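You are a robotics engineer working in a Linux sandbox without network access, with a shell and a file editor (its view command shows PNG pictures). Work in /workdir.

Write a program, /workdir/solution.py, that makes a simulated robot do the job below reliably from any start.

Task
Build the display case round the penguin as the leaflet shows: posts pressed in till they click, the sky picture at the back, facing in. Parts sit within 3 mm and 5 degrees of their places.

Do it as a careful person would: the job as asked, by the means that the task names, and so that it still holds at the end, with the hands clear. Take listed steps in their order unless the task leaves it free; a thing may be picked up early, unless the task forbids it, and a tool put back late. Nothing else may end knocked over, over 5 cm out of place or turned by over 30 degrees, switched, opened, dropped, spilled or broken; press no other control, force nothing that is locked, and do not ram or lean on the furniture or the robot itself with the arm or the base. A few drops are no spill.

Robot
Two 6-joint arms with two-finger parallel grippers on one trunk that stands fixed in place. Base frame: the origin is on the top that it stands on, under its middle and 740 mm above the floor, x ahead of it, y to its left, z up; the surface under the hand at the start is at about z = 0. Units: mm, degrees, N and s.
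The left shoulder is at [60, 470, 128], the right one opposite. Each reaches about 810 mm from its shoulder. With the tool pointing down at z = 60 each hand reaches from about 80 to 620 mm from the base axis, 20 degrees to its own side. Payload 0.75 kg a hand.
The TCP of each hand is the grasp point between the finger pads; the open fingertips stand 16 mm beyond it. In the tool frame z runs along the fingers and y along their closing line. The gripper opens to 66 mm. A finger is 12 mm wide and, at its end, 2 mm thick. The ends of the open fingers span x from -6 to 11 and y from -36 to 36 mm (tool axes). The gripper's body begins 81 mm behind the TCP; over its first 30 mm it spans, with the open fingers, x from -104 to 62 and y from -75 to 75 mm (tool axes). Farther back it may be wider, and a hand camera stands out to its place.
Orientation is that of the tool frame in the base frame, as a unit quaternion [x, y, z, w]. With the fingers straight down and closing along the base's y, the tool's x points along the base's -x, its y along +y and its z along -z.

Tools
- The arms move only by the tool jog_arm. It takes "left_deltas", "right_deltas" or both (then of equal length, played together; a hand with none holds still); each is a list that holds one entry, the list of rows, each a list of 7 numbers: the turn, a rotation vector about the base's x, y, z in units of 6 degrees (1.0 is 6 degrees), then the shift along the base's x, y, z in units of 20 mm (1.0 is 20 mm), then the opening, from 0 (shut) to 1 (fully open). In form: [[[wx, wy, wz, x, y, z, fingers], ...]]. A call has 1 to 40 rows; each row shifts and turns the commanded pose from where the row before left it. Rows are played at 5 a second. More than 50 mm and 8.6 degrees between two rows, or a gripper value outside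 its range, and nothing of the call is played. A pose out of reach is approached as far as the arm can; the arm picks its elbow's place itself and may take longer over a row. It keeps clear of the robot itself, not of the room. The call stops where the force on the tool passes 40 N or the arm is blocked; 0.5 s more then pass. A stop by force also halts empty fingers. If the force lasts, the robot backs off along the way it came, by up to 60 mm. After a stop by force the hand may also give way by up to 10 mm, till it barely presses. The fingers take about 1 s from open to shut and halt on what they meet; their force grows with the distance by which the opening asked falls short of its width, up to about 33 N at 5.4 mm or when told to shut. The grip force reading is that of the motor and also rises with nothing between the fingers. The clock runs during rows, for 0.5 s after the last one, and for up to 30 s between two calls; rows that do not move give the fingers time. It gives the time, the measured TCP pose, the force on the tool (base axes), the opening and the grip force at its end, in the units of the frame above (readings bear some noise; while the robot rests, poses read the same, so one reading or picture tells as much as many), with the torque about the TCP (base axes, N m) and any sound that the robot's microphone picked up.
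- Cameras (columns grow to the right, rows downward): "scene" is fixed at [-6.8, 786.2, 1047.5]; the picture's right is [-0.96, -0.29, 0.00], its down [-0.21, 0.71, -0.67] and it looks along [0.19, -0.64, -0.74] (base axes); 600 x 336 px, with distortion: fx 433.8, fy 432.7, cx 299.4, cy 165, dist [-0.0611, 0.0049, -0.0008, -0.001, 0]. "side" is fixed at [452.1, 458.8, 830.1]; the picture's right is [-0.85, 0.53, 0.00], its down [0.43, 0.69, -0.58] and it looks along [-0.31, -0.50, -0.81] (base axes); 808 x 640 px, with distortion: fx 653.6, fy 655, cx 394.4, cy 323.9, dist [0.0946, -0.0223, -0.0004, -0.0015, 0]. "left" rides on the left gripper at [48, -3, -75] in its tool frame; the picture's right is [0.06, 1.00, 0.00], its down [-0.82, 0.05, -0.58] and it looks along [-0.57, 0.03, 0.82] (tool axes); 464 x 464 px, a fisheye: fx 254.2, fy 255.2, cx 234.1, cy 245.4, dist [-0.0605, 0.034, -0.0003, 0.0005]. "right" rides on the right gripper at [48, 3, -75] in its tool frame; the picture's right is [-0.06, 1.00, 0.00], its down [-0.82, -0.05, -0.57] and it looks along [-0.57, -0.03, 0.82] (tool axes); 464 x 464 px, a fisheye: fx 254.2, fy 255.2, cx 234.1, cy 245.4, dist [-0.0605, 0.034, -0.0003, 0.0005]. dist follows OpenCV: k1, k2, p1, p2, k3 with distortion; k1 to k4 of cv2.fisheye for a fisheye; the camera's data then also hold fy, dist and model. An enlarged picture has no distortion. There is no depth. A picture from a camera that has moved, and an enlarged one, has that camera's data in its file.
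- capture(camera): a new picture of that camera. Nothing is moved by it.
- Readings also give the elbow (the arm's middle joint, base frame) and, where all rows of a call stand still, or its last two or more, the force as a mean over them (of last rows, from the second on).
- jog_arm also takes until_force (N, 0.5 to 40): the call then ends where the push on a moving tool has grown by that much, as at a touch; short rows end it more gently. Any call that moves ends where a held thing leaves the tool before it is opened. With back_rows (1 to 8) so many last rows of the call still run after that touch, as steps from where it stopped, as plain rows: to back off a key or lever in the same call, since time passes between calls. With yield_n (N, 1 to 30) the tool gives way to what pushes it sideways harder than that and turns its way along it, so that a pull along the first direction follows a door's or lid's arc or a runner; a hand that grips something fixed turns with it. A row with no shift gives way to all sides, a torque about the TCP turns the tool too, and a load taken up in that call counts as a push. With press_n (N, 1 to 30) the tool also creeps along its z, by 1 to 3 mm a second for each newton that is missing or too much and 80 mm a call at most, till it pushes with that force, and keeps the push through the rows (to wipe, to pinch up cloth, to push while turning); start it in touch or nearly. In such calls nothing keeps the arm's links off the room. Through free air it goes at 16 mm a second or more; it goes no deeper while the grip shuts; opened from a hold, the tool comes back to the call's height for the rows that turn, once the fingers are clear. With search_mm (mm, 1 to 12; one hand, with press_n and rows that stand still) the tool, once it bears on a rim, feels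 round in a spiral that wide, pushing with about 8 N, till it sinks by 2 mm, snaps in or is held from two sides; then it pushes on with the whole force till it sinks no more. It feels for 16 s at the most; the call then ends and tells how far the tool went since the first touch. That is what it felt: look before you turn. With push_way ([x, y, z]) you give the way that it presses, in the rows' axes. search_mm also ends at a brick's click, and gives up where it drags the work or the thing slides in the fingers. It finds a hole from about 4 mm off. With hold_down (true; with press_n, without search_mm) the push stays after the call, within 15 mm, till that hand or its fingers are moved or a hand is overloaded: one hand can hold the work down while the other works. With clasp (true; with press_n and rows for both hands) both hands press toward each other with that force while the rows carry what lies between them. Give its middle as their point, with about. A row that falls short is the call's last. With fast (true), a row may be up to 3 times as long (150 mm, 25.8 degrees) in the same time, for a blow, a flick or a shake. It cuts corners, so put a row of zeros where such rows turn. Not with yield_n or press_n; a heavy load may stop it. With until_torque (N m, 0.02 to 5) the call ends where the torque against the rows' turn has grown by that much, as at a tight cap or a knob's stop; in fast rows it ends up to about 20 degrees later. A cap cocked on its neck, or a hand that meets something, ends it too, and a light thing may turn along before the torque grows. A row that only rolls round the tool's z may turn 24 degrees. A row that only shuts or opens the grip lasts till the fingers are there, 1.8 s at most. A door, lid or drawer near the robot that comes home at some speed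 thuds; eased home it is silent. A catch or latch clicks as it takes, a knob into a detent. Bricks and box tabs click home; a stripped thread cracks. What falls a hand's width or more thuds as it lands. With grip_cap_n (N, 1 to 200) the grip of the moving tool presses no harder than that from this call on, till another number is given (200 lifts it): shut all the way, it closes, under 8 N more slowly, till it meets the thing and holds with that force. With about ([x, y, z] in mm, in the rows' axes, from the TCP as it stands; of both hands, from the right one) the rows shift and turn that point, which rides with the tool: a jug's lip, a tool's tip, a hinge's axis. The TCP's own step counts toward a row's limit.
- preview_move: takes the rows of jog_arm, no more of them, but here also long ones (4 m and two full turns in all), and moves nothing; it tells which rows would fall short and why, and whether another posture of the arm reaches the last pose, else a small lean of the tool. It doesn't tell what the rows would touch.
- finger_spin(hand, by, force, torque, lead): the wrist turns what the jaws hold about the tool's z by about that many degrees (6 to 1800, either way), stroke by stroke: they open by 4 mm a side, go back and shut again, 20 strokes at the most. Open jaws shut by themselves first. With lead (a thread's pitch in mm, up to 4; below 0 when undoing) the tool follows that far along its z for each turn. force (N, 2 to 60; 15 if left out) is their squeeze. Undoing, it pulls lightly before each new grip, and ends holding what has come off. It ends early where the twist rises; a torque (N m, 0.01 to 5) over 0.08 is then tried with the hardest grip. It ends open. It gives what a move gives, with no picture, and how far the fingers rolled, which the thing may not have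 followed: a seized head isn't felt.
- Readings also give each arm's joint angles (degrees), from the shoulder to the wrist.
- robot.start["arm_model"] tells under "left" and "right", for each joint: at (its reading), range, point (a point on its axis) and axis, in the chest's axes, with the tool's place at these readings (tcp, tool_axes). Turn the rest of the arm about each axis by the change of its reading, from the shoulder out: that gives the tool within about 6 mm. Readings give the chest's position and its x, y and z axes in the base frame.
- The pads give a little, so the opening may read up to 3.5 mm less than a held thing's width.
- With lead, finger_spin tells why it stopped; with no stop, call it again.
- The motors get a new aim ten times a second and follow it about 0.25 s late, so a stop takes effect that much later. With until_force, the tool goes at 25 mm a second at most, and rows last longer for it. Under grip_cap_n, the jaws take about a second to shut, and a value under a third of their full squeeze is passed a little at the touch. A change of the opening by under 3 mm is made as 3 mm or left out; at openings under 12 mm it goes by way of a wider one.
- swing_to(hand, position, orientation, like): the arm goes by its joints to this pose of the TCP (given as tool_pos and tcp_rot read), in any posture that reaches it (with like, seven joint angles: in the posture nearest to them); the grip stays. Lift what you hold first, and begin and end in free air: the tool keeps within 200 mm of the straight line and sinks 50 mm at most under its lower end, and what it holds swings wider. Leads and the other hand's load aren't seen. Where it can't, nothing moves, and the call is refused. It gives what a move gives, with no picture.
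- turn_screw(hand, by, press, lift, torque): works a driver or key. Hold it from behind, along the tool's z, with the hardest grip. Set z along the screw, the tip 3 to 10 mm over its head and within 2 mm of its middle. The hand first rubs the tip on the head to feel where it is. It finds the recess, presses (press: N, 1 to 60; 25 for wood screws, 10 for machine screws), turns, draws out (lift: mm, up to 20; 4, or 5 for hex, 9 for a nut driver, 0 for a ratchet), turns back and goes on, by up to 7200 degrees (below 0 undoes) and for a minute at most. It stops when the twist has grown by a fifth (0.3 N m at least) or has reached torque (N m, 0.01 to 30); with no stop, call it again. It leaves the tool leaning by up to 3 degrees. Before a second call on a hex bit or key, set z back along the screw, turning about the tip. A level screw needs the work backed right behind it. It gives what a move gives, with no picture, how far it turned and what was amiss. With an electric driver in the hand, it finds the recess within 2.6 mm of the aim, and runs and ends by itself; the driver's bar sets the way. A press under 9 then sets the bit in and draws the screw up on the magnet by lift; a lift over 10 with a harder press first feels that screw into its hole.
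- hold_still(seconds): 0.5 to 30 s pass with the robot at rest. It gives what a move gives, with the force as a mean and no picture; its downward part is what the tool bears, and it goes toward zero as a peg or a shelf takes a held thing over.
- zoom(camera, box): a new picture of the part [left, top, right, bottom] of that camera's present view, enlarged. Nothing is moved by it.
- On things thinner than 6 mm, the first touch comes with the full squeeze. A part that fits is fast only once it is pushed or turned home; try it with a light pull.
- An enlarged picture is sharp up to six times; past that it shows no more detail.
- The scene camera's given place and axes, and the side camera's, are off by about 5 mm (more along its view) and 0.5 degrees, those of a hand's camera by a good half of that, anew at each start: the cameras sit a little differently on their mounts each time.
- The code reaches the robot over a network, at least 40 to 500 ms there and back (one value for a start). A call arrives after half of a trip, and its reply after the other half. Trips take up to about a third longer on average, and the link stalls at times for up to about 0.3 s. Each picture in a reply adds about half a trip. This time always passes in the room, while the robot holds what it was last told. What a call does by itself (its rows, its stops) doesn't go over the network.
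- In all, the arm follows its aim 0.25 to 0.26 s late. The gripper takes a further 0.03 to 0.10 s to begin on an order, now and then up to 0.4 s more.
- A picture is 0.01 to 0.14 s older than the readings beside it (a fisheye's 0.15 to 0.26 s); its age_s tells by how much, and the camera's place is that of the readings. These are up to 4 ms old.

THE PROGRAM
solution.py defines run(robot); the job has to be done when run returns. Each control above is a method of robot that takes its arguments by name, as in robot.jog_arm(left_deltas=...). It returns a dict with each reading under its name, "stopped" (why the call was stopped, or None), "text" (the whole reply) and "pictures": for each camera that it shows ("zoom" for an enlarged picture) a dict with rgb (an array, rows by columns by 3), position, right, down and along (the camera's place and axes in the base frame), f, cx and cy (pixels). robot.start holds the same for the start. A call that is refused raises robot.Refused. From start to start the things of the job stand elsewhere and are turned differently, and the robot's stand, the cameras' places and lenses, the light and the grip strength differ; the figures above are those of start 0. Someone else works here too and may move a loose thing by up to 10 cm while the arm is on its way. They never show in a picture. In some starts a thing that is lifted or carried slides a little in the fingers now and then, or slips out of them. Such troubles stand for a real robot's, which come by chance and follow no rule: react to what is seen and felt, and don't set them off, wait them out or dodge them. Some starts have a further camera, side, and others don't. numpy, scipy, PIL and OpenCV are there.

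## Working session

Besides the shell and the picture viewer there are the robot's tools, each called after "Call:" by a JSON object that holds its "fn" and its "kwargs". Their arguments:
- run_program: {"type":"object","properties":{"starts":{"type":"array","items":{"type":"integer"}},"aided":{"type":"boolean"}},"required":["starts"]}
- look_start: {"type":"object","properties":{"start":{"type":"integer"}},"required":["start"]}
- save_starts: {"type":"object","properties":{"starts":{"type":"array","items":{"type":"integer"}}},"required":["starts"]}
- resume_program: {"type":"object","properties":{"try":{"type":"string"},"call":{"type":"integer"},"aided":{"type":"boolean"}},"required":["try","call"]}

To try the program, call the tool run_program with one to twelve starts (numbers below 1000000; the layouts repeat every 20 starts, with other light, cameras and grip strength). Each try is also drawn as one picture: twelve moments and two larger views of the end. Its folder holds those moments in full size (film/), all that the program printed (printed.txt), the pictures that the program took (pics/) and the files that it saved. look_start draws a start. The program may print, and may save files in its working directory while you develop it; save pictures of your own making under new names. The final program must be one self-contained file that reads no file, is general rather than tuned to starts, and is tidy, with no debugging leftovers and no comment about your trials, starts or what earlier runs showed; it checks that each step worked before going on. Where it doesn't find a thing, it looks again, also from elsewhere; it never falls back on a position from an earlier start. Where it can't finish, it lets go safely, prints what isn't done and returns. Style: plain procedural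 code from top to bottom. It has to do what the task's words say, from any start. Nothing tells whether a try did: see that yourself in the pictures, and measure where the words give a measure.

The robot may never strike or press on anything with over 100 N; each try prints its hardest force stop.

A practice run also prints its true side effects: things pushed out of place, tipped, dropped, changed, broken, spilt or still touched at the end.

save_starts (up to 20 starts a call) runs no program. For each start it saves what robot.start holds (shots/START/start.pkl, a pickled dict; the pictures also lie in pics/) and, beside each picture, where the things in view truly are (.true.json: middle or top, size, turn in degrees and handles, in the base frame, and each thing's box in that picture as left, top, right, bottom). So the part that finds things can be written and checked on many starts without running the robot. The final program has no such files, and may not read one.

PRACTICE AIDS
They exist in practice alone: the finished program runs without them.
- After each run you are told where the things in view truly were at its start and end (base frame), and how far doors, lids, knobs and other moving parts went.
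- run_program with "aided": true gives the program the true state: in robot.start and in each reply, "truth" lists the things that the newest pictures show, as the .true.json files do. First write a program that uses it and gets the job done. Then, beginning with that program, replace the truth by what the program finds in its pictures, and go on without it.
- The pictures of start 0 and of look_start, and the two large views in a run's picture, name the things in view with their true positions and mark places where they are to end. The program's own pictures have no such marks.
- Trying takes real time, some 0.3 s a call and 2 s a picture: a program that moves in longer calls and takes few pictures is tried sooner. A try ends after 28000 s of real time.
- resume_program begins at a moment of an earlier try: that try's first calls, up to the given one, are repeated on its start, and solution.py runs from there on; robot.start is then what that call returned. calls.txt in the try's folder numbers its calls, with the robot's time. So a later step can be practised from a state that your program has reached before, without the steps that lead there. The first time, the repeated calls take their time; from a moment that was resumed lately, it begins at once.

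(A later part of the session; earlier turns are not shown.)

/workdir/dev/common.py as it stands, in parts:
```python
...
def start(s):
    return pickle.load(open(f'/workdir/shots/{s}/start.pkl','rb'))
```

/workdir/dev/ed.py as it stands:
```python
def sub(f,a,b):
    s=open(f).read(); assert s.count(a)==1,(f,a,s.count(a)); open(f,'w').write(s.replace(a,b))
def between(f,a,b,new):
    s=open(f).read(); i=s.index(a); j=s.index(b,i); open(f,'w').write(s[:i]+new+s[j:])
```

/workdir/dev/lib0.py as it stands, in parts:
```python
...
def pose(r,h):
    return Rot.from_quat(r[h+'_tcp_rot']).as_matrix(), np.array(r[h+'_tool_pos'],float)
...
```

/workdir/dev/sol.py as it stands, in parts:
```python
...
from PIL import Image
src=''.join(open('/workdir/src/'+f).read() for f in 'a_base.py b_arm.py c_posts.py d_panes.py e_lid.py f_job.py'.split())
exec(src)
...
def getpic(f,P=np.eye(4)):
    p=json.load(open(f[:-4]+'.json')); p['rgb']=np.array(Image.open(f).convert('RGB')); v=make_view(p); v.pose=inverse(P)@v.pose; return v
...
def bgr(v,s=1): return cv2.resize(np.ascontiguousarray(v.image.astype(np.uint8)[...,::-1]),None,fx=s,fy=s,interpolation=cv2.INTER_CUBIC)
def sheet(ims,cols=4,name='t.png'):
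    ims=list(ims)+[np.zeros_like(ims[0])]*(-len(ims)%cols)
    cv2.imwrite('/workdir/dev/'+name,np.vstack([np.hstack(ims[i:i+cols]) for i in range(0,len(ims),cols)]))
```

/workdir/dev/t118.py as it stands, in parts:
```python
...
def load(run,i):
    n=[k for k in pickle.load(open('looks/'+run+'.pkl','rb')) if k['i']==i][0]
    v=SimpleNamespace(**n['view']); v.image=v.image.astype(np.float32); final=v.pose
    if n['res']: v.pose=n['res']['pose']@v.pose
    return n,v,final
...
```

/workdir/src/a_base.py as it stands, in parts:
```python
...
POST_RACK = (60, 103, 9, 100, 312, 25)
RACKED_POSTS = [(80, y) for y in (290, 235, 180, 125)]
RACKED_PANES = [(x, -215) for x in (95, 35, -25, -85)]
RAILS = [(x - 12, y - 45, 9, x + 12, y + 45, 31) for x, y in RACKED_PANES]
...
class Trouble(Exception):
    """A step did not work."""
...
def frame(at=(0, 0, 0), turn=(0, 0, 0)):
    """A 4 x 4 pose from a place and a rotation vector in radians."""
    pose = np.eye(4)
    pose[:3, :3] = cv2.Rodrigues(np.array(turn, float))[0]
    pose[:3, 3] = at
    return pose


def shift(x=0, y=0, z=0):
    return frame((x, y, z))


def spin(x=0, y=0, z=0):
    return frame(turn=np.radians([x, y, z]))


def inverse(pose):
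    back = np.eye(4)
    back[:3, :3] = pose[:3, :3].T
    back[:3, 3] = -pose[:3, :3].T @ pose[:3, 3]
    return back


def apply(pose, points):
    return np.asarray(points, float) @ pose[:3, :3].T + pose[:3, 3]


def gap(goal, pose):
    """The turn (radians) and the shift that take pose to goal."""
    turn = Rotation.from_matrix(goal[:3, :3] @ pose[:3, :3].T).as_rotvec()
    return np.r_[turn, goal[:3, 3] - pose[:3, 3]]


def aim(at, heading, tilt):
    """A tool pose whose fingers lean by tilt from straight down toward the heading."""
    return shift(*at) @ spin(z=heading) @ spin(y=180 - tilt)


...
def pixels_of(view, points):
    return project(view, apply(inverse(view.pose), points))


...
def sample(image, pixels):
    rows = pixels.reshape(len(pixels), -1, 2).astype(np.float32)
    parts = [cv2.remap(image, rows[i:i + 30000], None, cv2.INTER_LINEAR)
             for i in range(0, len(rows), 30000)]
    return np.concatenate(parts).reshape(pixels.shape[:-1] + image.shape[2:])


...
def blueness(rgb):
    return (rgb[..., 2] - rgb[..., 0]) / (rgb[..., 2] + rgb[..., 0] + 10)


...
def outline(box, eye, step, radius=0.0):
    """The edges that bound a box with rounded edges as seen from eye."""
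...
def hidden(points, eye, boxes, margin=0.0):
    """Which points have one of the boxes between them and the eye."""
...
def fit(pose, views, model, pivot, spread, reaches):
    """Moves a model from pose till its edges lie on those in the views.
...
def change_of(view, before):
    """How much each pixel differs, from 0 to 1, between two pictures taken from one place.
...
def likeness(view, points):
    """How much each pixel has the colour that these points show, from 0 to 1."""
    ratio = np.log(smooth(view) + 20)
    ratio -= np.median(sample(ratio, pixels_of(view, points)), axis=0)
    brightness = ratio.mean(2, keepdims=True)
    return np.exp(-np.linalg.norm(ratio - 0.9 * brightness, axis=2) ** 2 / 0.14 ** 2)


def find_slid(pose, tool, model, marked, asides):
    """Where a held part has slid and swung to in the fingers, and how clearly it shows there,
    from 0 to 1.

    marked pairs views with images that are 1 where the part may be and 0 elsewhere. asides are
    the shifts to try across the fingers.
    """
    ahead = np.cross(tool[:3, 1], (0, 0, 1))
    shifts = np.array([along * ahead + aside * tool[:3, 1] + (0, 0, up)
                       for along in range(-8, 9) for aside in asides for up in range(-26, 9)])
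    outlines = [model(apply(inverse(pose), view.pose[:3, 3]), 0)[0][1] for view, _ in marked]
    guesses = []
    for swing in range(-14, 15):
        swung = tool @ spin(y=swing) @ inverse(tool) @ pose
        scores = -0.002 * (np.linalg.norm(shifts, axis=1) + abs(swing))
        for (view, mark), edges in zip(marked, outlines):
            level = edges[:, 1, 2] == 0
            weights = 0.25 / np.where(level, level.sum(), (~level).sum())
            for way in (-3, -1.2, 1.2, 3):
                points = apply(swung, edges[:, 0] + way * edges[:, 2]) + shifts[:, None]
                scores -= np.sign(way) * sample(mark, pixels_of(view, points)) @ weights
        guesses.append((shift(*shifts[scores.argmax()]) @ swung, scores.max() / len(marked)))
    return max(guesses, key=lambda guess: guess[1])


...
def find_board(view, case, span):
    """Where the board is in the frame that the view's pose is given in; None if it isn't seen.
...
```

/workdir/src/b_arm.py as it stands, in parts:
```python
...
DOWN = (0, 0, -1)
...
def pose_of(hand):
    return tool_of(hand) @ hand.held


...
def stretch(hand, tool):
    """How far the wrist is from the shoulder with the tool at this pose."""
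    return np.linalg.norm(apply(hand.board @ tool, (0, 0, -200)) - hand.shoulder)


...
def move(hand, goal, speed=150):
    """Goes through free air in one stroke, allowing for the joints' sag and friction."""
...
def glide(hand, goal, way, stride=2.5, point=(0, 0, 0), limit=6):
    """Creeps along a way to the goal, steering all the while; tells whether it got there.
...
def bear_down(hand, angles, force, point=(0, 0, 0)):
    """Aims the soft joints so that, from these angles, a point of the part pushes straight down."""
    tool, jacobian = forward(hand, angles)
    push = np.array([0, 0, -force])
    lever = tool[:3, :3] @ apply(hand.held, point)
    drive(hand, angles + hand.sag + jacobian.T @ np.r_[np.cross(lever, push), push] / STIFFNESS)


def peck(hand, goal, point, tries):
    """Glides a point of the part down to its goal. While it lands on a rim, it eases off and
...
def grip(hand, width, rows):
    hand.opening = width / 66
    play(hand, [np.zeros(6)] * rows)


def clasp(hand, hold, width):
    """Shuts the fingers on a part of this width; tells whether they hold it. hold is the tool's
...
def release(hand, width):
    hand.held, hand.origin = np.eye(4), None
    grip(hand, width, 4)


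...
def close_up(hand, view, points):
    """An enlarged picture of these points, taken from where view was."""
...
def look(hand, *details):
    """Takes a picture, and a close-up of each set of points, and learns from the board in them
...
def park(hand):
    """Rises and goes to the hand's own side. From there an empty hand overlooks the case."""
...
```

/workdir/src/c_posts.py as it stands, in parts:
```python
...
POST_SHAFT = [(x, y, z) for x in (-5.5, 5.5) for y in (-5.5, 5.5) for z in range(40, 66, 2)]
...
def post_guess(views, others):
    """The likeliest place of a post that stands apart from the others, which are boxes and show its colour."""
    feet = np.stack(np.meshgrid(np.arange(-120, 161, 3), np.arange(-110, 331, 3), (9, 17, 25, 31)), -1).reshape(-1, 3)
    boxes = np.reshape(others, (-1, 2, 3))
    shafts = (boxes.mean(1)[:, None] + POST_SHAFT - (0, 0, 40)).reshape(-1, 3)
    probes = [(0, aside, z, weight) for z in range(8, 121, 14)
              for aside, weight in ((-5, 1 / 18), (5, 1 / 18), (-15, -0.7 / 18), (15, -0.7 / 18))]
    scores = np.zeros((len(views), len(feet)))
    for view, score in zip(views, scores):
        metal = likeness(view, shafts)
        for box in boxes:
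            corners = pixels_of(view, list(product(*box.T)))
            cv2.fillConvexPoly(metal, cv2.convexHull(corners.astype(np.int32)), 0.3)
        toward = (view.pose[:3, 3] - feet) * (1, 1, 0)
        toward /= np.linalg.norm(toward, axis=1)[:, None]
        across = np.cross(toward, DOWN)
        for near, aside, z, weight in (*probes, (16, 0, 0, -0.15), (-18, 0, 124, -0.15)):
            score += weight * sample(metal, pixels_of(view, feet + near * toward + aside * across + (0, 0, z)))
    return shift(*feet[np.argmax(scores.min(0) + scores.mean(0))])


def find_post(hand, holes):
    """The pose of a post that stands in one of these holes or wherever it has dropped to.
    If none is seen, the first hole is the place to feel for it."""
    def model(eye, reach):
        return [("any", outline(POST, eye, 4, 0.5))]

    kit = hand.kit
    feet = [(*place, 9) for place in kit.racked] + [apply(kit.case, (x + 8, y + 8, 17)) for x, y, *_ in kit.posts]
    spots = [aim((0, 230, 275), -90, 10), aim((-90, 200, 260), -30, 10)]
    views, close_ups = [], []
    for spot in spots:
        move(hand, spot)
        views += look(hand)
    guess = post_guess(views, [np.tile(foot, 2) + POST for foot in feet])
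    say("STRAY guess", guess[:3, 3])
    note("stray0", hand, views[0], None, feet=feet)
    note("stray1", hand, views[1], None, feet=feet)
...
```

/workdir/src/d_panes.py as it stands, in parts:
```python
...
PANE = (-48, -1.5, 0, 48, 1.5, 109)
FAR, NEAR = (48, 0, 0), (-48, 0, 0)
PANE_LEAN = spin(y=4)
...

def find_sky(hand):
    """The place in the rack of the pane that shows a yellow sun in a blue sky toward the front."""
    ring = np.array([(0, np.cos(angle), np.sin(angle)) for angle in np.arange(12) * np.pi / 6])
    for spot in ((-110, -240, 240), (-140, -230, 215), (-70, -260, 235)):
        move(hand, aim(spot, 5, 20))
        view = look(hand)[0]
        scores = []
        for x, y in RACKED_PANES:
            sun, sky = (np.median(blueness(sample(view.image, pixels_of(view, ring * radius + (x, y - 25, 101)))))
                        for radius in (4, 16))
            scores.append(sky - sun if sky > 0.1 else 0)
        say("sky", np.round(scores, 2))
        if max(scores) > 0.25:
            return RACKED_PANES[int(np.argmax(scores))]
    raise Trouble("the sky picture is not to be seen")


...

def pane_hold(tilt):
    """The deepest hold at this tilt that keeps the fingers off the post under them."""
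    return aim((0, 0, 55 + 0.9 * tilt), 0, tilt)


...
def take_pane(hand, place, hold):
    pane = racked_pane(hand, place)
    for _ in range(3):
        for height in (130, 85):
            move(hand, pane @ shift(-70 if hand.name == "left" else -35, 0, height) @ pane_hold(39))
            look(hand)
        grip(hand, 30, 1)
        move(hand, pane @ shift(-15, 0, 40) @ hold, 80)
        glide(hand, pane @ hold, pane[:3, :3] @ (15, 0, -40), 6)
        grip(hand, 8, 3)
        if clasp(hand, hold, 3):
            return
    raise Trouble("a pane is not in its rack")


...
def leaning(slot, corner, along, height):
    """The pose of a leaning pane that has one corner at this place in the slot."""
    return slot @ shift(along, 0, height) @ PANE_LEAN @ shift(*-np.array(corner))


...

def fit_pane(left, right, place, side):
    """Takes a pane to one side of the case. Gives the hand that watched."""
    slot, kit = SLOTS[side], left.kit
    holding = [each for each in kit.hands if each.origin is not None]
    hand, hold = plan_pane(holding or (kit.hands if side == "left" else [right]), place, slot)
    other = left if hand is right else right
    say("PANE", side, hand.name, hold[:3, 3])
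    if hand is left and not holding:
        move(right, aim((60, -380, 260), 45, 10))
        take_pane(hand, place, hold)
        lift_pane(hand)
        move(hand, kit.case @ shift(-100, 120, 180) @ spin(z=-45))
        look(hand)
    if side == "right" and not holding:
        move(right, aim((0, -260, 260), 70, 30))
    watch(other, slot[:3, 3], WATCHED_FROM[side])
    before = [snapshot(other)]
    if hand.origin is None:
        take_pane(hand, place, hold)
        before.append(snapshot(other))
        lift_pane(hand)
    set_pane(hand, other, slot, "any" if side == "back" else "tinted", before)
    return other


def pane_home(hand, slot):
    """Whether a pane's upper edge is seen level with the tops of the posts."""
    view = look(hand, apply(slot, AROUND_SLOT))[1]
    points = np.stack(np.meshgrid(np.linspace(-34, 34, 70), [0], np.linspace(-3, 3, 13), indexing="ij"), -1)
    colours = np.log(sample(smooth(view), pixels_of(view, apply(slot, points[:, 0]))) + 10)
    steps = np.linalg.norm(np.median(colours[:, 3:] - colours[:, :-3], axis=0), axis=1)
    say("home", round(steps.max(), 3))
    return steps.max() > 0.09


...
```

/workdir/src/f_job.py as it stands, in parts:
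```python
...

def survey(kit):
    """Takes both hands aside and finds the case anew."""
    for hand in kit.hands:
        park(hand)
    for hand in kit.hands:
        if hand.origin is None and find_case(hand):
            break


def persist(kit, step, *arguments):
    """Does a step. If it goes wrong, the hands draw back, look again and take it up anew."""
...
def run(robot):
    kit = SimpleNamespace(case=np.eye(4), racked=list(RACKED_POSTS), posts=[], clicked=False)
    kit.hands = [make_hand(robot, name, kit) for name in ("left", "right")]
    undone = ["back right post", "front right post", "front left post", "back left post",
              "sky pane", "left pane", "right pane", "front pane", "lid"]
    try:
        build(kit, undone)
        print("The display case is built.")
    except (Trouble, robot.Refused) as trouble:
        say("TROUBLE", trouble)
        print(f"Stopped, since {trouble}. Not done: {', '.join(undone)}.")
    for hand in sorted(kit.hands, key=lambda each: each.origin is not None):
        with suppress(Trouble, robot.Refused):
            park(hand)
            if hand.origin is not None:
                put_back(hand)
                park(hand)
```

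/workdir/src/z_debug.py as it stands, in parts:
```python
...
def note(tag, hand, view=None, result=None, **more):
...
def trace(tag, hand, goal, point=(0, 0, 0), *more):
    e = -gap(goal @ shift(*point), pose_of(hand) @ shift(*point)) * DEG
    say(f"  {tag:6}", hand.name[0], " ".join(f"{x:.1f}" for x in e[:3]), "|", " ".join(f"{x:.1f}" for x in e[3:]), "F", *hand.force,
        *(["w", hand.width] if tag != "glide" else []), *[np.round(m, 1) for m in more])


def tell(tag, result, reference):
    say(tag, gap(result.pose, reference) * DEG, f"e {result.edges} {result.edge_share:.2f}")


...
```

View /workdir/dev/t.png

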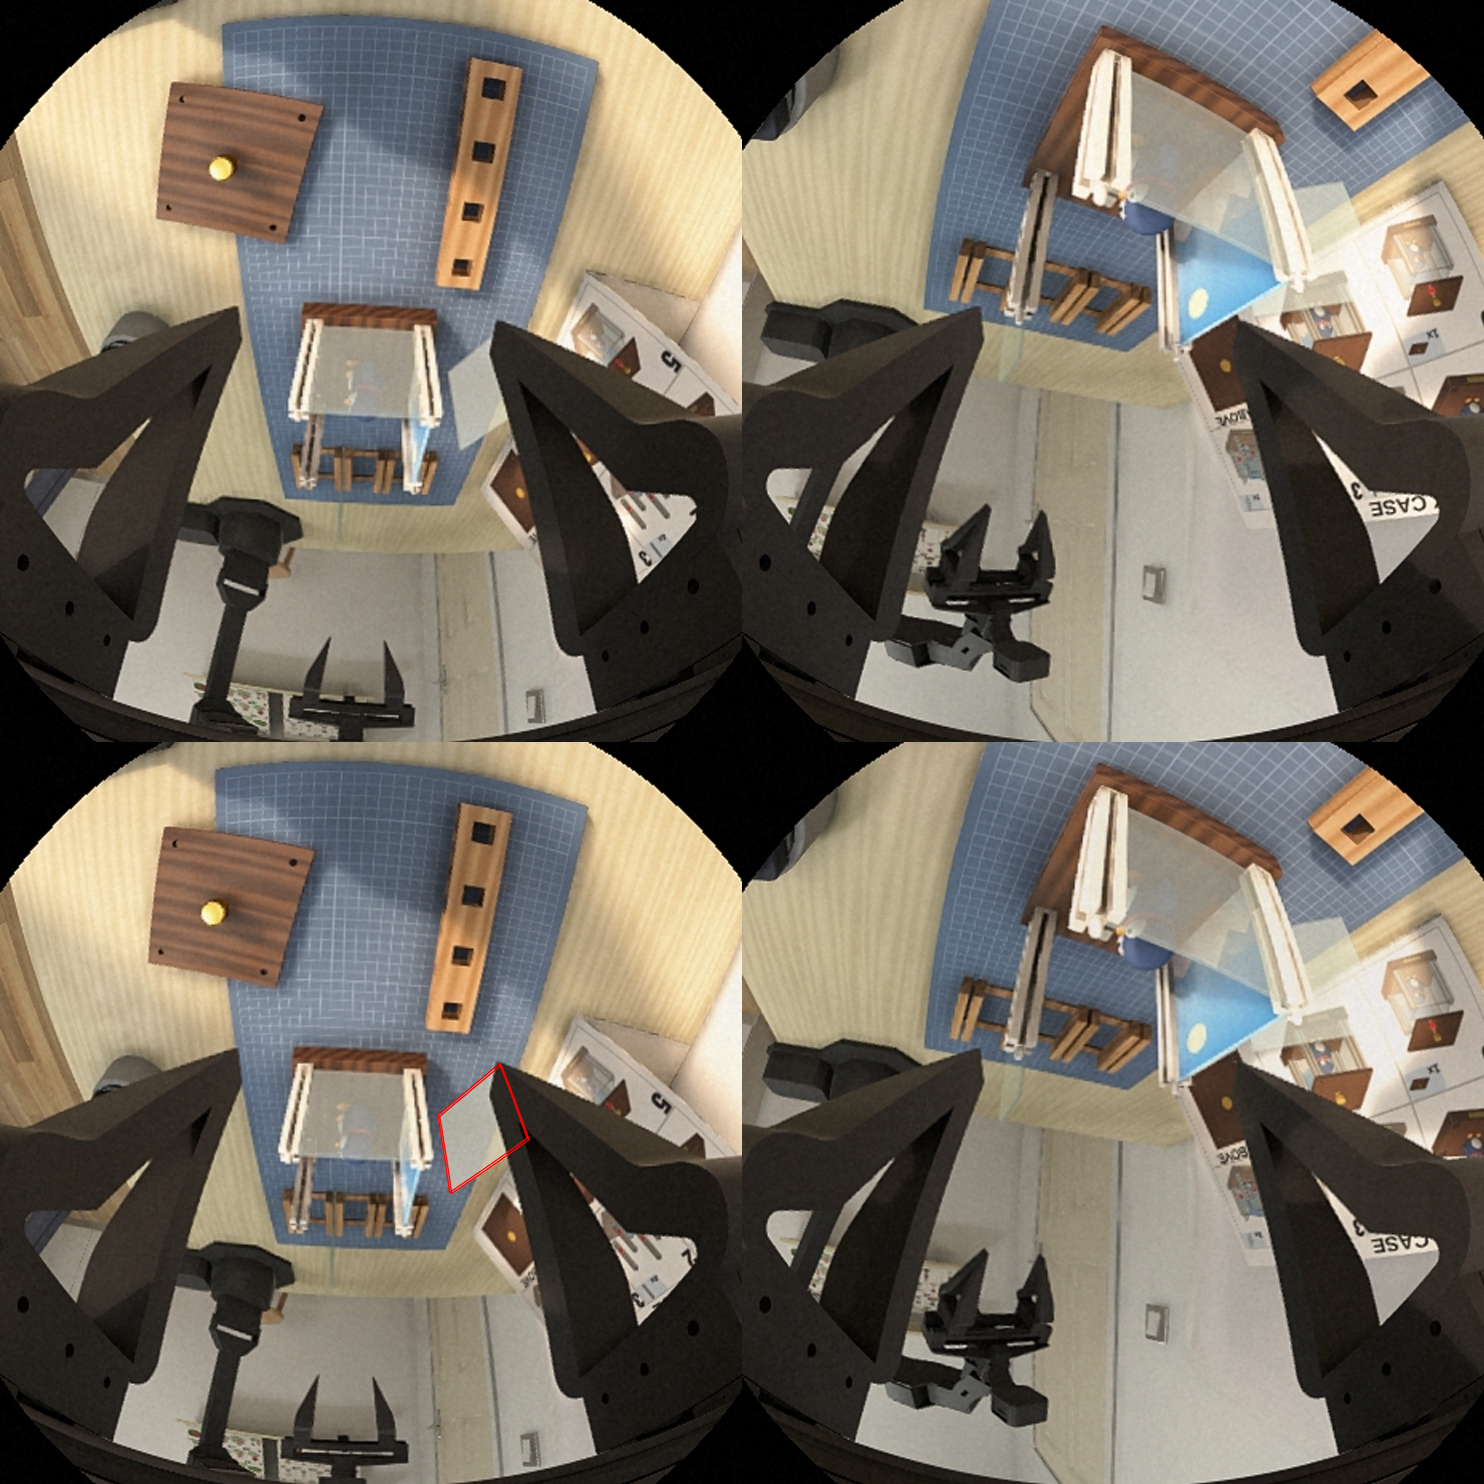

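```bash
cd /workdir/runs; grep -l hold_still */calls.txt | while read f; do d=$(dirname $f); echo "$d: $(grep hold_still $f | tr '\n' ';' | cut -c1-150)"; done | tail -50; grep -h -i -E "!!.*(left the|leave|slip|no longer|lost)" */say.txt | head -20; grep -l -i -E "!!.*(left the|leave|slip|no longer|lost)" */say.txt
```

```text
004_start4: 71 63.2 s hold_still;
007_start15: 4 10.0 s hold_still;5 11.1 s hold_still;6 12.2 s hold_still;7 13.2 s hold_still;8 14.3 s hold_still;9 17.9 s hold_still;10 21.4 s hold_still;11 25.0 s
032_start311: 580 652.9 s hold_still;
032_start313: 675 986.9 s hold_still;
034_start319: 493 700.3 s hold_still;
039_start506: 95 118.1 s hold_still;
044_start616: 462 568.2 s hold_still;
 579   651 n142    !! right None stopped in row 7 (right hand): the held thing left the tool; the commanded pose is now the measured one
 674   985 n164    !! left None stopped in row 4 (left hand): the held thing left the tool; the commanded pose is now the measured one
032_start311/say.txt
032_start313/say.txt
```

```bash
cd /workdir; python3 - <<'E'
import pickle,glob
f=sorted(glob.glob('shots/*/start.pkl'))[0]
s=pickle.load(open(f,'rb'))
for k in ('left','right'):
    m=s['arm_model'][k]
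    print(k,m['range'],m['at'])
    print(m['point'],m['axis'],m['tcp'])
E
ls shots | tr '\n' ' '; ls runs | tail -70 | tr '\n' ' '; df -h /workdir | tail -1; nproc
```

```text
left [[-175.0, 175.0], [-104.0, 70.0], [0.0, 0.0], [2.0, 178.0], [-175.0, 175.0], [-105.0, 126.0], [-175.0, 175.0]] [51.18, 12.08, 0.0, 73.56, 0.04, 95.29, 50.9]
[[60.0, 470.0, -48.0], [60.0, 470.0, 0.0], [60.0, 470.0, 0.0], [135.9, 375.7, 280.9], [260.9, 220.3, 296.1], [323.4, 142.7, 303.7], [322.3, 144.0, 199.0]] [[0.0, 0.0, -1.0], [0.7791, 0.6269, 0.0], [0.0, 0.0, 0.0], [0.7791, 0.6269, 0.0], [-0.6251, 0.7768, -0.0759], [0.7791, 0.6269, -0.0006], [0.0107, -0.0123, 0.9999]] [321.4, 145.1, 104.0]
right [[-175.0, 175.0], [-104.0, 70.0], [0.0, 0.0], [2.0, 178.0], [-175.0, 175.0], [-105.0, 126.0], [-175.0, 175.0]] [53.31, 23.4, 0.0, 56.81, -0.02, 100.62, 52.96]
[[60.0, -470.0, -48.0], [60.0, -470.0, 0.0], [60.0, -470.0, 0.0], [163.8, -330.6, 251.7], [281.6, -172.6, 285.7], [340.4, -93.6, 302.7], [339.6, -94.8, 198.0]] [[0.0, 0.0, 1.0], [-0.8019, 0.5974, 0.0], [0.0, 0.0, 0.0], [-0.8019, 0.5974, 0.0], [0.5887, 0.7903, 0.17], [-0.8019, 0.5975, -0.0004], [-0.0083, -0.0118, -0.9999]] [338.9, -95.9, 103.0]
0 1 10 11 12 13 14 15 16 17 18 19 2 3 4 5 6 7 8 9 036_start401 036_start402 036_start403 036_start404 036_start405 036_start406 036_start407 036_start408 036_start409 036_start410 036_start411 037_start401 038_start401 038_start408 038_start412 038_start413 038_start414 038_start415 038_start416 038_start417 038_start418 038_start419 039_start500 039_start501 039_start502 039_start503 039_start504 039_start505 039_start506 039_start507 039_start508 039_start509 039_start510 039_start511 040_start500 040_start506 041_start521 041_start522 041_start527 041_start528 041_start533 042_start521 042_start528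 042_start533 042_start534 042_start535 043_start600 043_start601 043_start602 043_start603 043_start604 043_start605 043_start606 043_start607 043_start608 043_start609 043_start610 043_start611 044_start612 044_start613 044_start614 044_start615 044_start616 044_start617 044_start618 044_start619 044_start620 044_start621 044_start622 044_start623 /dev/vda        252G   24G   58G  30% /
2
```

```bash
cd /workdir/runs; grep -B12 -A22 "left the tool" 032_start311/say.txt | cut -c1-170; echo ------; grep -B6 -A12 "left the tool" 032_start313/say.txt | cut -c1-170; echo -----; awk '$1>=485 && $1<=500' 034_start319/say.txt | cut -c1-170; cat 032_start311/printed.txt 032_start313/printed.txt 034_start319/printed.txt
```

```text
 564   632 n142 INJECT [0.12 8.06 3.6 ]
 565   634 n142   glide  r 1.7 0.5 0.1 | -3.1 -14.1 22.6 F -2.4 -1.0 -0.5 0
 566   635 n142   glide  r 0.6 0.5 0.2 | -2.1 -10.2 16.9 F -2.7 -1.5 -0.5 0
 567   636 n142   glide  r 0.5 0.5 -0.1 | -0.6 -7.0 10.4 F -2.0 -3.0 0.5 0
 568   637 n142   glide  r 0.4 0.1 -0.0 | 0.5 -3.1 6.5 F -2.3 -2.0 1.4 0.5
 569   638 n142   glide  r 0.5 -0.0 -0.1 | 0.6 -1.5 5.8 F -0.6 -1.3 0.1 2.4
 570   639 n142   glide  r 0.3 -0.1 -0.0 | 1.3 -0.8 2.8 F -2.3 -0.9 0.6 2.1
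 571   640 n142   glide  r 0.3 -0.3 -0.1 | 1.1 0.3 2.8 F 0.5 -0.3 1.9 3.0
 572   641 n142   glide  r 0.5 -0.3 -0.2 | 1.6 0.9 2.3 F 0.5 -0.5 2.1 3.6
 573   642 n142   glide  r 0.4 -0.3 -0.2 | 0.9 0.7 1.0 F -0.1 -0.1 0.4 3.6
 574   643 n142   glide  r 0.2 -0.2 -0.1 | 0.5 0.6 -0.4 F -0.1 1.3 0.7 3.5
 576   646 n142   taken  r -3.4 -0.1 -0.3 | 0.5 1.0 6.7 F 1.7 1.0 3.6 w 1.8 27.8
 579   651 n142    !! right None stopped in row 7 (right hand): the held thing left the tool; the commanded pose is now the measured one
 581   655 n142 RETRY a part has slipped out of the right hand
 587   663 n143 case [-0.   -0.   -0.13  0.43 -0.34 -0.  ] e 32 0.52
 587   663 n143 PANE front right [ 0.   0.  90.1]
 595   674 n145 INJECT [-0.71  7.23  3.62]
 596   675 n145   glide  r 1.6 0.4 -0.1 | -5.2 -15.4 22.3 F -3.2 -2.9 0.1 0
 597   676 n145   glide  r 0.8 0.4 -0.0 | -3.5 -10.6 18.2 F -2.6 -1.8 0.8 0.5
 598   677 n145   glide  r 0.4 0.4 0.1 | -1.1 -6.9 13.3 F -2.9 -2.8 -0.4 0.5
 599   678 n145   glide  r 0.3 0.0 0.0 | 0.9 -3.5 9.3 F -2.2 -2.0 0.4 1.6
 600   679 n145   glide  r 0.4 -0.1 0.1 | 1.7 -0.8 6.2 F -0.5 -1.2 1.9 2.2
 601   680 n145   glide  r 0.8 -0.4 0.0 | 1.8 1.5 5.5 F 0.2 0.7 1.6 3.5
 602   681 n145   glide  r 0.5 -0.3 -0.1 | 1.0 0.6 3.8 F 1.3 0.9 2.1 4.3
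 603   682 n145   glide  r 0.3 -0.2 0.1 | 1.0 0.8 1.6 F 1.1 1.1 1.6 3.7
 604   683 n145   glide  r 0.1 -0.1 -0.0 | 0.6 0.4 -1.1 F 0.0 -0.8 1.1 2.5
 606   686 n145   taken  r -3.5 -0.1 0.1 | -0.3 0.1 5.0 F 0.4 -0.2 3.1 w 1.8 28.5
 616   696 n150 posts [-0.   -0.   -0.22 -0.03  0.54  0.  ] e 156 0.77
 616   696 n150 posts [ 0.    0.    0.34 -0.75 -0.47 -0.  ] e 125 0.77
 616   696 n150 pane [ 0.1  -3.81 -0.04 15.68 -0.02 -4.96] 8 42 0.89
 617   698 n151   glide  r 2.1 0.1 0.3 | -0.3 14.4 11.8 F -1.5 -4.5 -1.8 0
 618   699 n151   glide  r 1.2 0.1 0.4 | 0.2 10.9 9.6 F -2.8 -5.1 -3.1 0.8
 619   700 n151   glide  r 0.6 0.0 -0.2 | 1.4 8.5 8.9 F 0.5 1.0 -1.9 3.1
 620   702 n151   glide  r 0.4 0.0 -0.3 | 1.6 8.0 2.5 F 4.6 7.5 1.2 0
 621   702 n151   glide  r 0.3 -0.0 -0.3 | 1.3 6.2 0.9 F 3.3 8.9 2.1 0
------
 668   976 n164   glide  l -0.2 -0.3 0.3 | -1.6 1.0 6.4 F -1.6 2.0 0.3 1.6
 669   978 n164   glide  l -0.2 -0.2 0.5 | -0.4 0.1 3.7 F -1.5 1.9 1.0 1.6
 670   979 n164   glide  l -0.4 -0.5 0.4 | 0.8 -0.8 2.8 F -1.4 1.6 1.0 1.8
 671   980 n164   glide  l -0.4 -0.6 0.5 | 1.6 -1.6 2.3 F 0.4 -0.4 1.6 2.2
 672   982 n164   glide  l -0.5 -0.5 0.2 | 2.1 -1.3 1.8 F 0.6 -0.5 2.6 2.9
 673   983 n164   glide  l -0.4 -0.5 0.1 | 2.1 -1.1 0.4 F -0.5 1.3 0.3 2.8
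 674   985 n164    !! left None stopped in row 4 (left hand): the held thing left the tool; the commanded pose is now the measured one
 676   989 n164   taken  l 0.9 0.7 0.1 | 1.2 -0.6 2.4 F 2.0 -1.5 0.1 w 19.7 30.5
 686  1006 n168 posts [ 0.   -0.   -0.5  -0.22  0.32 -0.  ] e 305 0.76
 686  1006 n168 lid [ -6.86  -0.64  -0.36  -2.32  -5.7  -12.42] e 133 0.74
 687  1008 n169   glide  l -4.5 -0.6 0.1 | -2.9 -2.7 12.4 F -2.3 5.7 -3.2 10.2
 688  1010 n169   glide  l -2.7 -0.3 0.3 | -1.7 -2.2 7.8 F -2.6 6.0 -2.1 8.6
 689  1011 n169   glide  l -1.0 -0.5 0.2 | -0.4 -1.9 5.7 F -2.2 5.1 -4.1 9.5
 690  1012 n169   glide  l -1.0 -0.6 0.2 | -0.0 -2.1 5.0 F -0.2 1.4 -0.7 11.4
 691  1014 n169   glide  l -0.9 -0.3 0.2 | -1.1 -2.3 3.8 F -1.6 1.3 -1.2 12.5
 692  1015 n169   glide  l -0.7 -0.2 0.2 | -0.9 -1.6 2.3 F -0.9 -1.3 0.8 12.7
 693  1016 n169   glide  l -0.4 -0.1 0.3 | -0.3 -0.1 1.6 F -0.6 0.0 1.1 13.1
 694  1018 n169   glide  l -0.3 -0.1 0.3 | -0.2 0.2 1.1 F 0.8 -0.9 0.5 13.8
 695  1019 n169   glide  l 0.1 -0.2 -0.4 | -0.1 0.5 -1.7 F -2.0 2.0 -0.4 12.3
-----
 492   698 n115    !! right None stopped in row 3 (right hand): the force on the tool passed its limit at 47 N (the readings are from after the stop); the commanded pose 
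 493   700 n115 PANE right right [ 0.   0.  90.1]
The display case is built.
The display case is built.
The display case is built.
```

```bash
cd /workdir/dev; cat > t121.py <<'E'
from sol import *
D='/workdir/runs/044_start616'
P=shift(275,0)
ims=[]
for f in ['524_right','526_right']:
    v=getpic(f'{D}/pics/{f}.png',P)
    b=find_board(v,np.eye(4),108)
    if b is not None: v.pose=inverse(b.pose)@v.pose
    print(f,v.pose[:3,3])
    ims.append(cv2.resize(bgr(v,1),(700,700),interpolation=cv2.INTER_CUBIC))
    g=np.stack(np.meshgrid(np.linspace(0,70,700),np.linspace(-190,-260,700),[31]),-1)[:,:,0]
    o=sample(v.image,pixels_of(v,g)).astype(np.uint8)[...,::-1].copy()
    for x in (35-2,35+2): cv2.line(o,(x*10,0),(x*10,60),(0,0,255),1)
    ims.append(o)
sheet(ims,2)
E
python3 t121.py
```

```text
524_right [  30.18 -337.36  258.61]
526_right [  30.59 -334.75  220.  ]
```

View /workdir/dev/t.png

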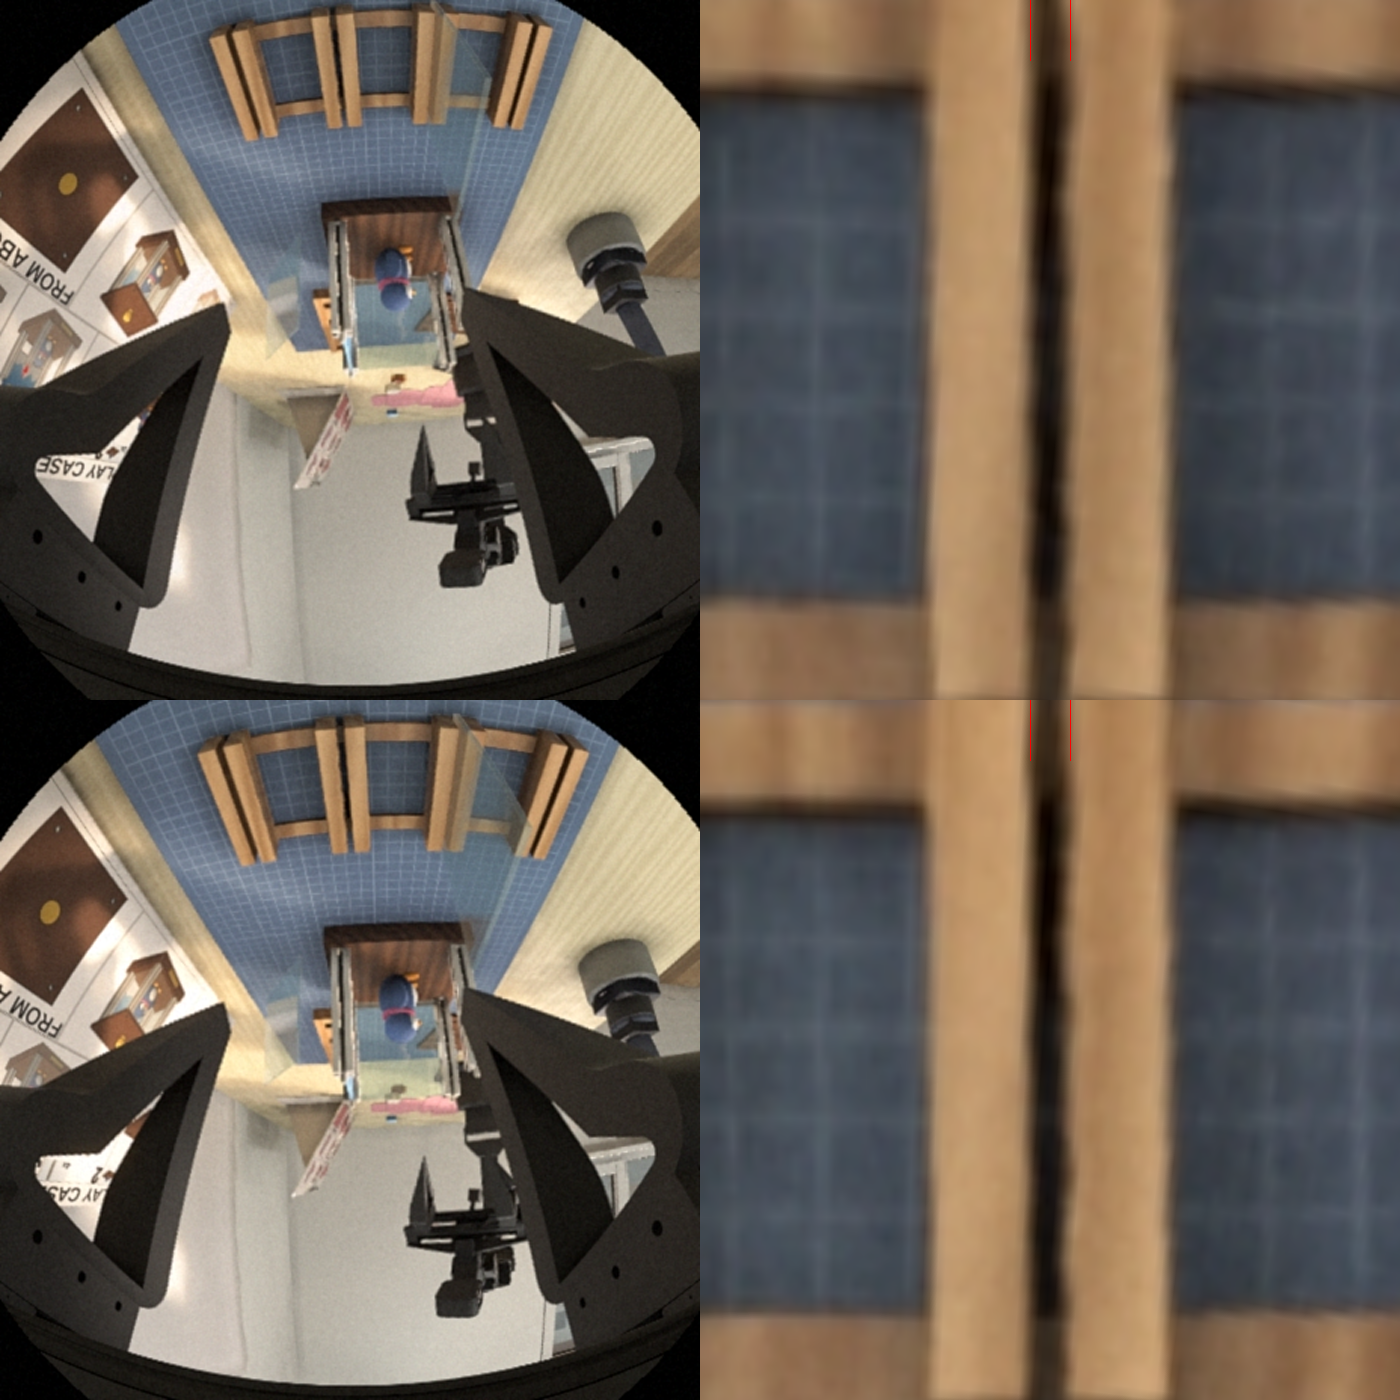

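```bash
cd /workdir/src; cat ../dev/ed.py; PYTHONPATH=../dev python3 - <<'E'
from ed import *
sub('a_base.py','''def find_slid(pose''','''def blot(mark, view, boxes):
    """Gives a middling value to the pixels of a mark that show these boxes."""
    for box in np.reshape(boxes, (-1, 2, 3)):
        corners = pixels_of(view, list(product(*box.T)))
        cv2.fillConvexPoly(mark, cv2.convexHull(corners.astype(np.int32)), 0.3)
    return mark


def find_slid(pose''')
sub('c_posts.py','''    boxes = np.reshape(others, (-1, 2, 3))
    shafts = (boxes.mean(1)[:, None] + POST_SHAFT - (0, 0, 40)).reshape(-1, 3)
''','''    shafts = (np.reshape(others, (-1, 1, 2, 3)).mean(2) + POST_SHAFT - (0, 0, 40)).reshape(-1, 3)
''')
sub('c_posts.py','''        metal = likeness(view, shafts)
        for box in boxes:
            corners = pixels_of(view, list(product(*box.T)))
            cv2.fillConvexPoly(metal, cv2.convexHull(corners.astype(np.int32)), 0.3)
''','''        metal = blot(likeness(view, shafts), view, others)
''')
between('d_panes.py','def find_sky(hand):','def pane_hold(tilt):','''def sunniness(view, pane):
    """How clearly a pane of this pose shows the yellow sun in the blue sky that belong on its +y face."""
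    ring = np.array([(np.cos(angle), 0, np.sin(angle)) for angle in np.arange(12) * np.pi / 6])
    sun, sky = (np.median(blueness(sample(view.image, pixels_of(view, apply(pane, ring * radius + (-25, 0, 88))))))
                for radius in (4, 16))
    return sky - sun if sky > 0.1 else 0


def find_sky(hand):
    """The place in the rack of the pane that shows the sky picture toward the front."""
    for spot in ((-110, -240, 240), (-140, -230, 215), (-70, -260, 235)):
        move(hand, aim(spot, 5, 20))
        view = look(hand)[0]
        scores = [sunniness(view, racked_pane(hand, place)) for place in RACKED_PANES]
        say("sky", np.round(scores, 2))
        if max(scores) > 0.25:
            return RACKED_PANES[int(np.argmax(scores))]
    raise Trouble("the sky picture is not to be seen")


def racked_pane(hand, place):
    return shift(*place, 13) @ spin(z=-90 * hand.side)


''')
E
grep -n "def pane_hold" -B6 -A3 d_panes.py
```

```text
def sub(f,a,b):
    s=open(f).read(); assert s.count(a)==1,(f,a,s.count(a)); open(f,'w').write(s.replace(a,b))
def between(f,a,b,new):
    s=open(f).read(); i=s.index(a); j=s.index(b,i); open(f,'w').write(s[:i]+new+s[j:])
34-
35-
36-def racked_pane(hand, place):
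37-    return shift(*place, 13) @ spin(z=-90 * hand.side)
38-
39-
40:def pane_hold(tilt):
41-    """The deepest hold at this tilt that keeps the fingers off the post under them."""
42-    return aim((0, 0, 55 + 0.9 * tilt), 0, tilt)
43-
```

```bash
cd /workdir/src; python3 - <<'E'
s=open('d_panes.py').read()
i=s.index('def fit_pane(left'); j=s.index('def pane_home(')
fit_pane=s[i:j]
s=s[:i]+s[j:]
s+='''

def overlook(kit):
    """Both hands' views of the board, from spots that are always the same."""
    for hand in kit.hands:
        move(hand, aim((-80, 230 * hand.side, 275), -70 * hand.side, 25))
    return [look(hand)[0] for hand in kit.hands]


def pane_guess(views, earlier, boxes):
    """The likeliest pose of an upright pane that is new in the views and not one of the boxes."""
    steps = np.arange(-330.0, 331, 3)
    feet = np.stack(np.meshgrid(steps, steps, [9]), -1)[:, :, 0]
    columns = 0
    for view, before in zip(views, earlier):
        change = blot(cv2.morphologyEx(change_of(view, before), cv2.MORPH_OPEN, np.ones((3, 3))), view, boxes)
        for z, weight in ((-10, -3), *product(range(4, 105, 10), [1]), (118, -3)):
            columns = columns + weight * sample(change, pixels_of(view, feet + (0, 0, z)))
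    guesses = []
    for yaw in range(0, 180, 3):
        turned = sample(columns, (apply(spin(z=yaw), feet)[..., :2] - steps[0]) / 3)
        scores = cv2.blur(turned, (32, 1)) - 0.6 * cv2.blur(turned, (42, 1))
        guesses.append((spin(z=yaw) @ shift(*feet.reshape(-1, 3)[scores.argmax()]), scores.max()))
    return max(guesses, key=lambda guess: guess[1])[0]


def find_pane(kit, sky):
    """The pose of a pane that has dropped and stands free; None if none is seen."""
    def model(eye, reach):
        edges = outline(PANE, eye, 4, 0.3)
        behind = hidden(apply(guess, edges[:, 0]), apply(guess, eye), [case, POST_RACK, *RAILS])
        return [("any" if sky else "tinted", edges[~behind])]

    case = np.tile(kit.case[:3, 3], 2) + CASE
    gaps = [(x - 3, y - 50, 13, x + 3, y + 50, 124) for x, y in RACKED_PANES if (x, y) not in kit.racked]
    views = overlook(kit)
    guess = pane_guess(views, kit.overview, [case, *gaps])
    corners = apply(guess, [(x, 0, z) for x in (-60, 60) for z in (-15, 120)])
    close_ups = [close_up(hand, view, corners) for hand, view in zip(kit.hands, views)]
    result = fit(guess, close_ups, model, guess[:3, 3], (0.01, 0.01, 5, 5, 5, 5), (8, 6, 4, 2.5, 1.5))
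    tell("STRAY guess", SimpleNamespace(pose=guess, edges=0, edge_share=0), np.eye(4))
    tell("STRAY fit", result, np.eye(4))
    for view in (*kit.overview, *views, *close_ups):  # debug
        note("straypane", kit.hands[0], view, result, gaps=gaps, sky=sky)
    if result.edges < 50 or result.edge_share < 0.5:
        return None
    pane, right = result.pose, kit.hands[1]
    if sky:
        sides = [apply(inverse(pane), view.pose[:3, 3])[1] for view in close_ups]
        proper = sum(side * (sunniness(view, pane @ spin(z=180 * (side < 0))) - 0.1)
                     for side, view in zip(sides, close_ups)) > 0
    else:
        proper = apply(inverse(right.board @ pane), right.shoulder)[0] < 0
    return pane if proper else pane @ spin(z=180)


def within_reach(hand, pose):
    """The pose, swung about the TCP as far as the arm's length demands."""
    tool = pose @ inverse(hand.held)
    axis = np.cross(hand.shoulder - apply(hand.board, tool[:3, 3]), DOWN)
    swings = [frame(tool[:3, 3], angle * axis / np.linalg.norm(axis)) @ shift(*-tool[:3, 3])
              for angle in np.radians(range(0, 46, 3))]
    return min(swings, key=lambda swing: max(stretch(hand, swing @ tool), 570)) @ pose


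def carry_pane(hand, pane, goal):
    """Takes a standing pane from as steeply above as the arm reaches and brings it over the goal."""
    heading = 180 * (apply(inverse(hand.board @ pane), hand.shoulder)[0] > 0)
    holds = [aim((0, 0, 94), heading, tilt) for tilt in range(0, 31, 5)]
    hold = min(holds, key=lambda hold: max(stretch(hand, shift(z=45) @ pane @ hold), 570))
    say("carry", heading, np.degrees(np.arccos(-hold[2, 2])), stretch(hand, shift(z=45) @ pane @ hold))
    for height in (110, 45):
        move(hand, within_reach(hand, shift(z=height) @ pane @ hold), 100)
        look(hand)
    grip(hand, 30, 2)
    glide(hand, pane @ hold, DOWN, 6)
    grip(hand, 8, 3)
    if not clasp(hand, hold, 3):
        raise Trouble("a dropped pane cannot be gripped")
    move(hand, shift(z=30) @ pane, 40)
    for pose in (shift(z=150) @ pane, shift(*goal[:2, 3], 160) @ spin(z=20 + heading), shift(z=150) @ goal):
        move(hand, within_reach(hand, pose))


def rack_pane(hand, pane, place):
    """Takes a pane that stands free back to its place in the rack."""
    goal = racked_pane(hand, place)
    carry_pane(hand, pane, goal)
    for height in (90, 20):
        move(hand, leaning(goal, FAR, 48, 18 + height), 80)
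        look(hand)
    tries = [(0, y) for y in (0, 0, 0.8, -0.8, 1.6, -1.6, 2.4, -2.4)]
    if not peck(hand, leaning(goal, FAR, 48, 13.5), FAR, tries):
        raise Trouble("a dropped pane does not go back into its rack")
    glide(hand, goal @ shift(z=-1), DOWN, 3, limit=8)
    trace("racked", hand, goal)
    bear_down(hand, hand.angles, 0)
    release(hand, 20)
    move(hand, shift(z=60) @ pose_of(hand), 80)
    park(hand)


'''+fit_pane.rstrip()+'\n'
s=s.replace('''    holding = [each for each in kit.hands if each.origin is not None]
''','''    holding = [each for each in kit.hands if each.origin is not None]
    if not holding and place not in kit.racked:
        stray = find_pane(kit, side == "back")
        if stray is not None:
            rack_pane(right, stray, place)
        if side == "back":
            find_sky(right)
            park(right)
''')
s=s.replace('''        if clasp(hand, hold, 3):
            return
''','''        if clasp(hand, hold, 3):
            hand.kit.racked.discard(place)
            return
''')
s=s.replace('''FAR, NEAR =''','''CASE = (-68, -68, 9, 68, 68, 145)
FAR, NEAR =''')
open('d_panes.py','w').write(s)
E
PYTHONPATH=../dev python3 - <<'E'
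from ed import *
sub('f_job.py','racked=list(RACKED_POSTS), posts=[], clicked=False)','racked={*RACKED_POSTS, *RACKED_PANES}, posts=[], clicked=False, overview=[])')
sub('f_job.py','''    survey(kit)
    for place, side in''','''    survey(kit)
    kit.overview = persist(kit, overlook, kit)
    for place, side in''')
sub('c_posts.py','''    feet = [(*place, 9) for place in kit.racked] + [apply(kit.case, (x + 8, y + 8, 17)) for x, y, *_ in kit.posts]
''','''    feet = [(*place, 9) for place in RACKED_POSTS if place in kit.racked]
    feet += [apply(kit.case, (x + 8, y + 8, 17)) for x, y, *_ in kit.posts]
''')
E
cat > x15.py <<'E'


RNG = np.random.default_rng()
PLAN = dict(done=set(), known=None)
plain_fit_pane, plain_find_pane = fit_pane, find_pane


def random_spot(hand):
    while True:
        zone = RNG.choice(["behind", "between", "table", "front"], p=[0.5, 0.15, 0.2, 0.15])
        low, high, z = dict(behind=((119, -115), (123, 45), 9), between=((-75, -119), (100, -117), 9),
                            table=((-200, -260), (-185, -70), 0), front=((-112, -60), (-108, 40), 9))[zone]
        yaw = RNG.uniform(60, 120) + RNG.choice([0, 180]) if zone == "front" else RNG.uniform(0, 360)
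        spot = shift(*RNG.uniform(low, high), z) @ spin(z=yaw)
        flip = 180 * (apply(inverse(hand.board @ spot), hand.shoulder)[0] > 0)
        if min(stretch(hand, shift(z=45) @ spot @ aim((0, 0, 94), flip, t)) for t in (0, 10, 20)) < 575:
            return zone, spot, flip


def fit_pane(left, right, place, side):
    kit = left.kit
    if place not in PLAN["done"]:
        PLAN["done"].add(place)
        park(left)
        park(right)
        zone, spot, flip = random_spot(right)
        tilt = min((0, 10, 20), key=lambda t: max(stretch(right, shift(z=45) @ spot @ aim((0, 0, 94), flip, t)), 570))
        pane = racked_pane(right, place)
        hold = aim((0, 0, 94), flip, tilt)
        move(right, shift(*place, 160) @ spin(z=20 + flip) @ hold)
        for height in (110, 45):
            move(right, shift(z=height) @ pane @ hold, 100)
            look(right)
        grip(right, 30, 2)
        glide(right, pane @ hold, DOWN, 6)
        grip(right, 8, 3)
        if not clasp(right, hold, 3):
            raise Trouble("harness could not grip")
        kit.racked.discard(place)
        move(right, shift(z=35) @ pane, 40)
        for pose in (shift(z=150) @ pane, shift(*place, 163) @ spin(z=20 + flip), shift(z=155) @ spot):
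            move(right, within_reach(right, pose))
        for height in (80, 25):
            move(right, within_reach(right, shift(z=height) @ spot), 80)
            look(right)
        glide(right, shift(z=-5) @ spot, DOWN, 3, limit=4)
        bear_down(right, right.angles, 0)
        PLAN["known"] = pose_of(right)
        say("   !! INJECT", side, zone, tilt, gap(pose_of(right), np.eye(4)) * DEG)
        right.held, right.origin = np.eye(4), None
        grip(right, 14, 4)
        grip(right, 30, 3)
        move(right, within_reach(right, shift(z=45) @ pose_of(right)), 40)
        move(right, within_reach(right, shift(z=110) @ pose_of(right)), 80)
        raise Trouble("injected slip")
    return plain_fit_pane(left, right, place, side)


def find_pane(kit, sky):
    pane = plain_find_pane(kit, sky)
    NOTES[-1]["known"] = PLAN["known"]
    say("   !! FOUND", None if pane is None else gap(inverse(PLAN["known"]) @ pane, np.eye(4)) * DEG)
    return pane
E
./mk x15.py; grep -n "def park" -A14 b_arm.py
```

```text
unused []
long lines [1099, 1651]
294:def park(hand):
295-    """Rises and goes to the hand's own side. From there an empty hand overlooks the case."""
296-    spot = np.array([0, 230 * hand.side, 275])
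297-    rise = spot[2] - tool_of(hand)[2, 3]
298-    if rise > 0:
299-        move(hand, shift(z=rise) @ pose_of(hand), 80)
300-    if hand.origin is None:
301-        grip(hand, 66, 1)
302-        move(hand, aim(spot, -90 * hand.side, 10))
303-    else:
304-        move(hand, shift(*spot - tool_of(hand)[:3, 3]) @ pose_of(hand))
```

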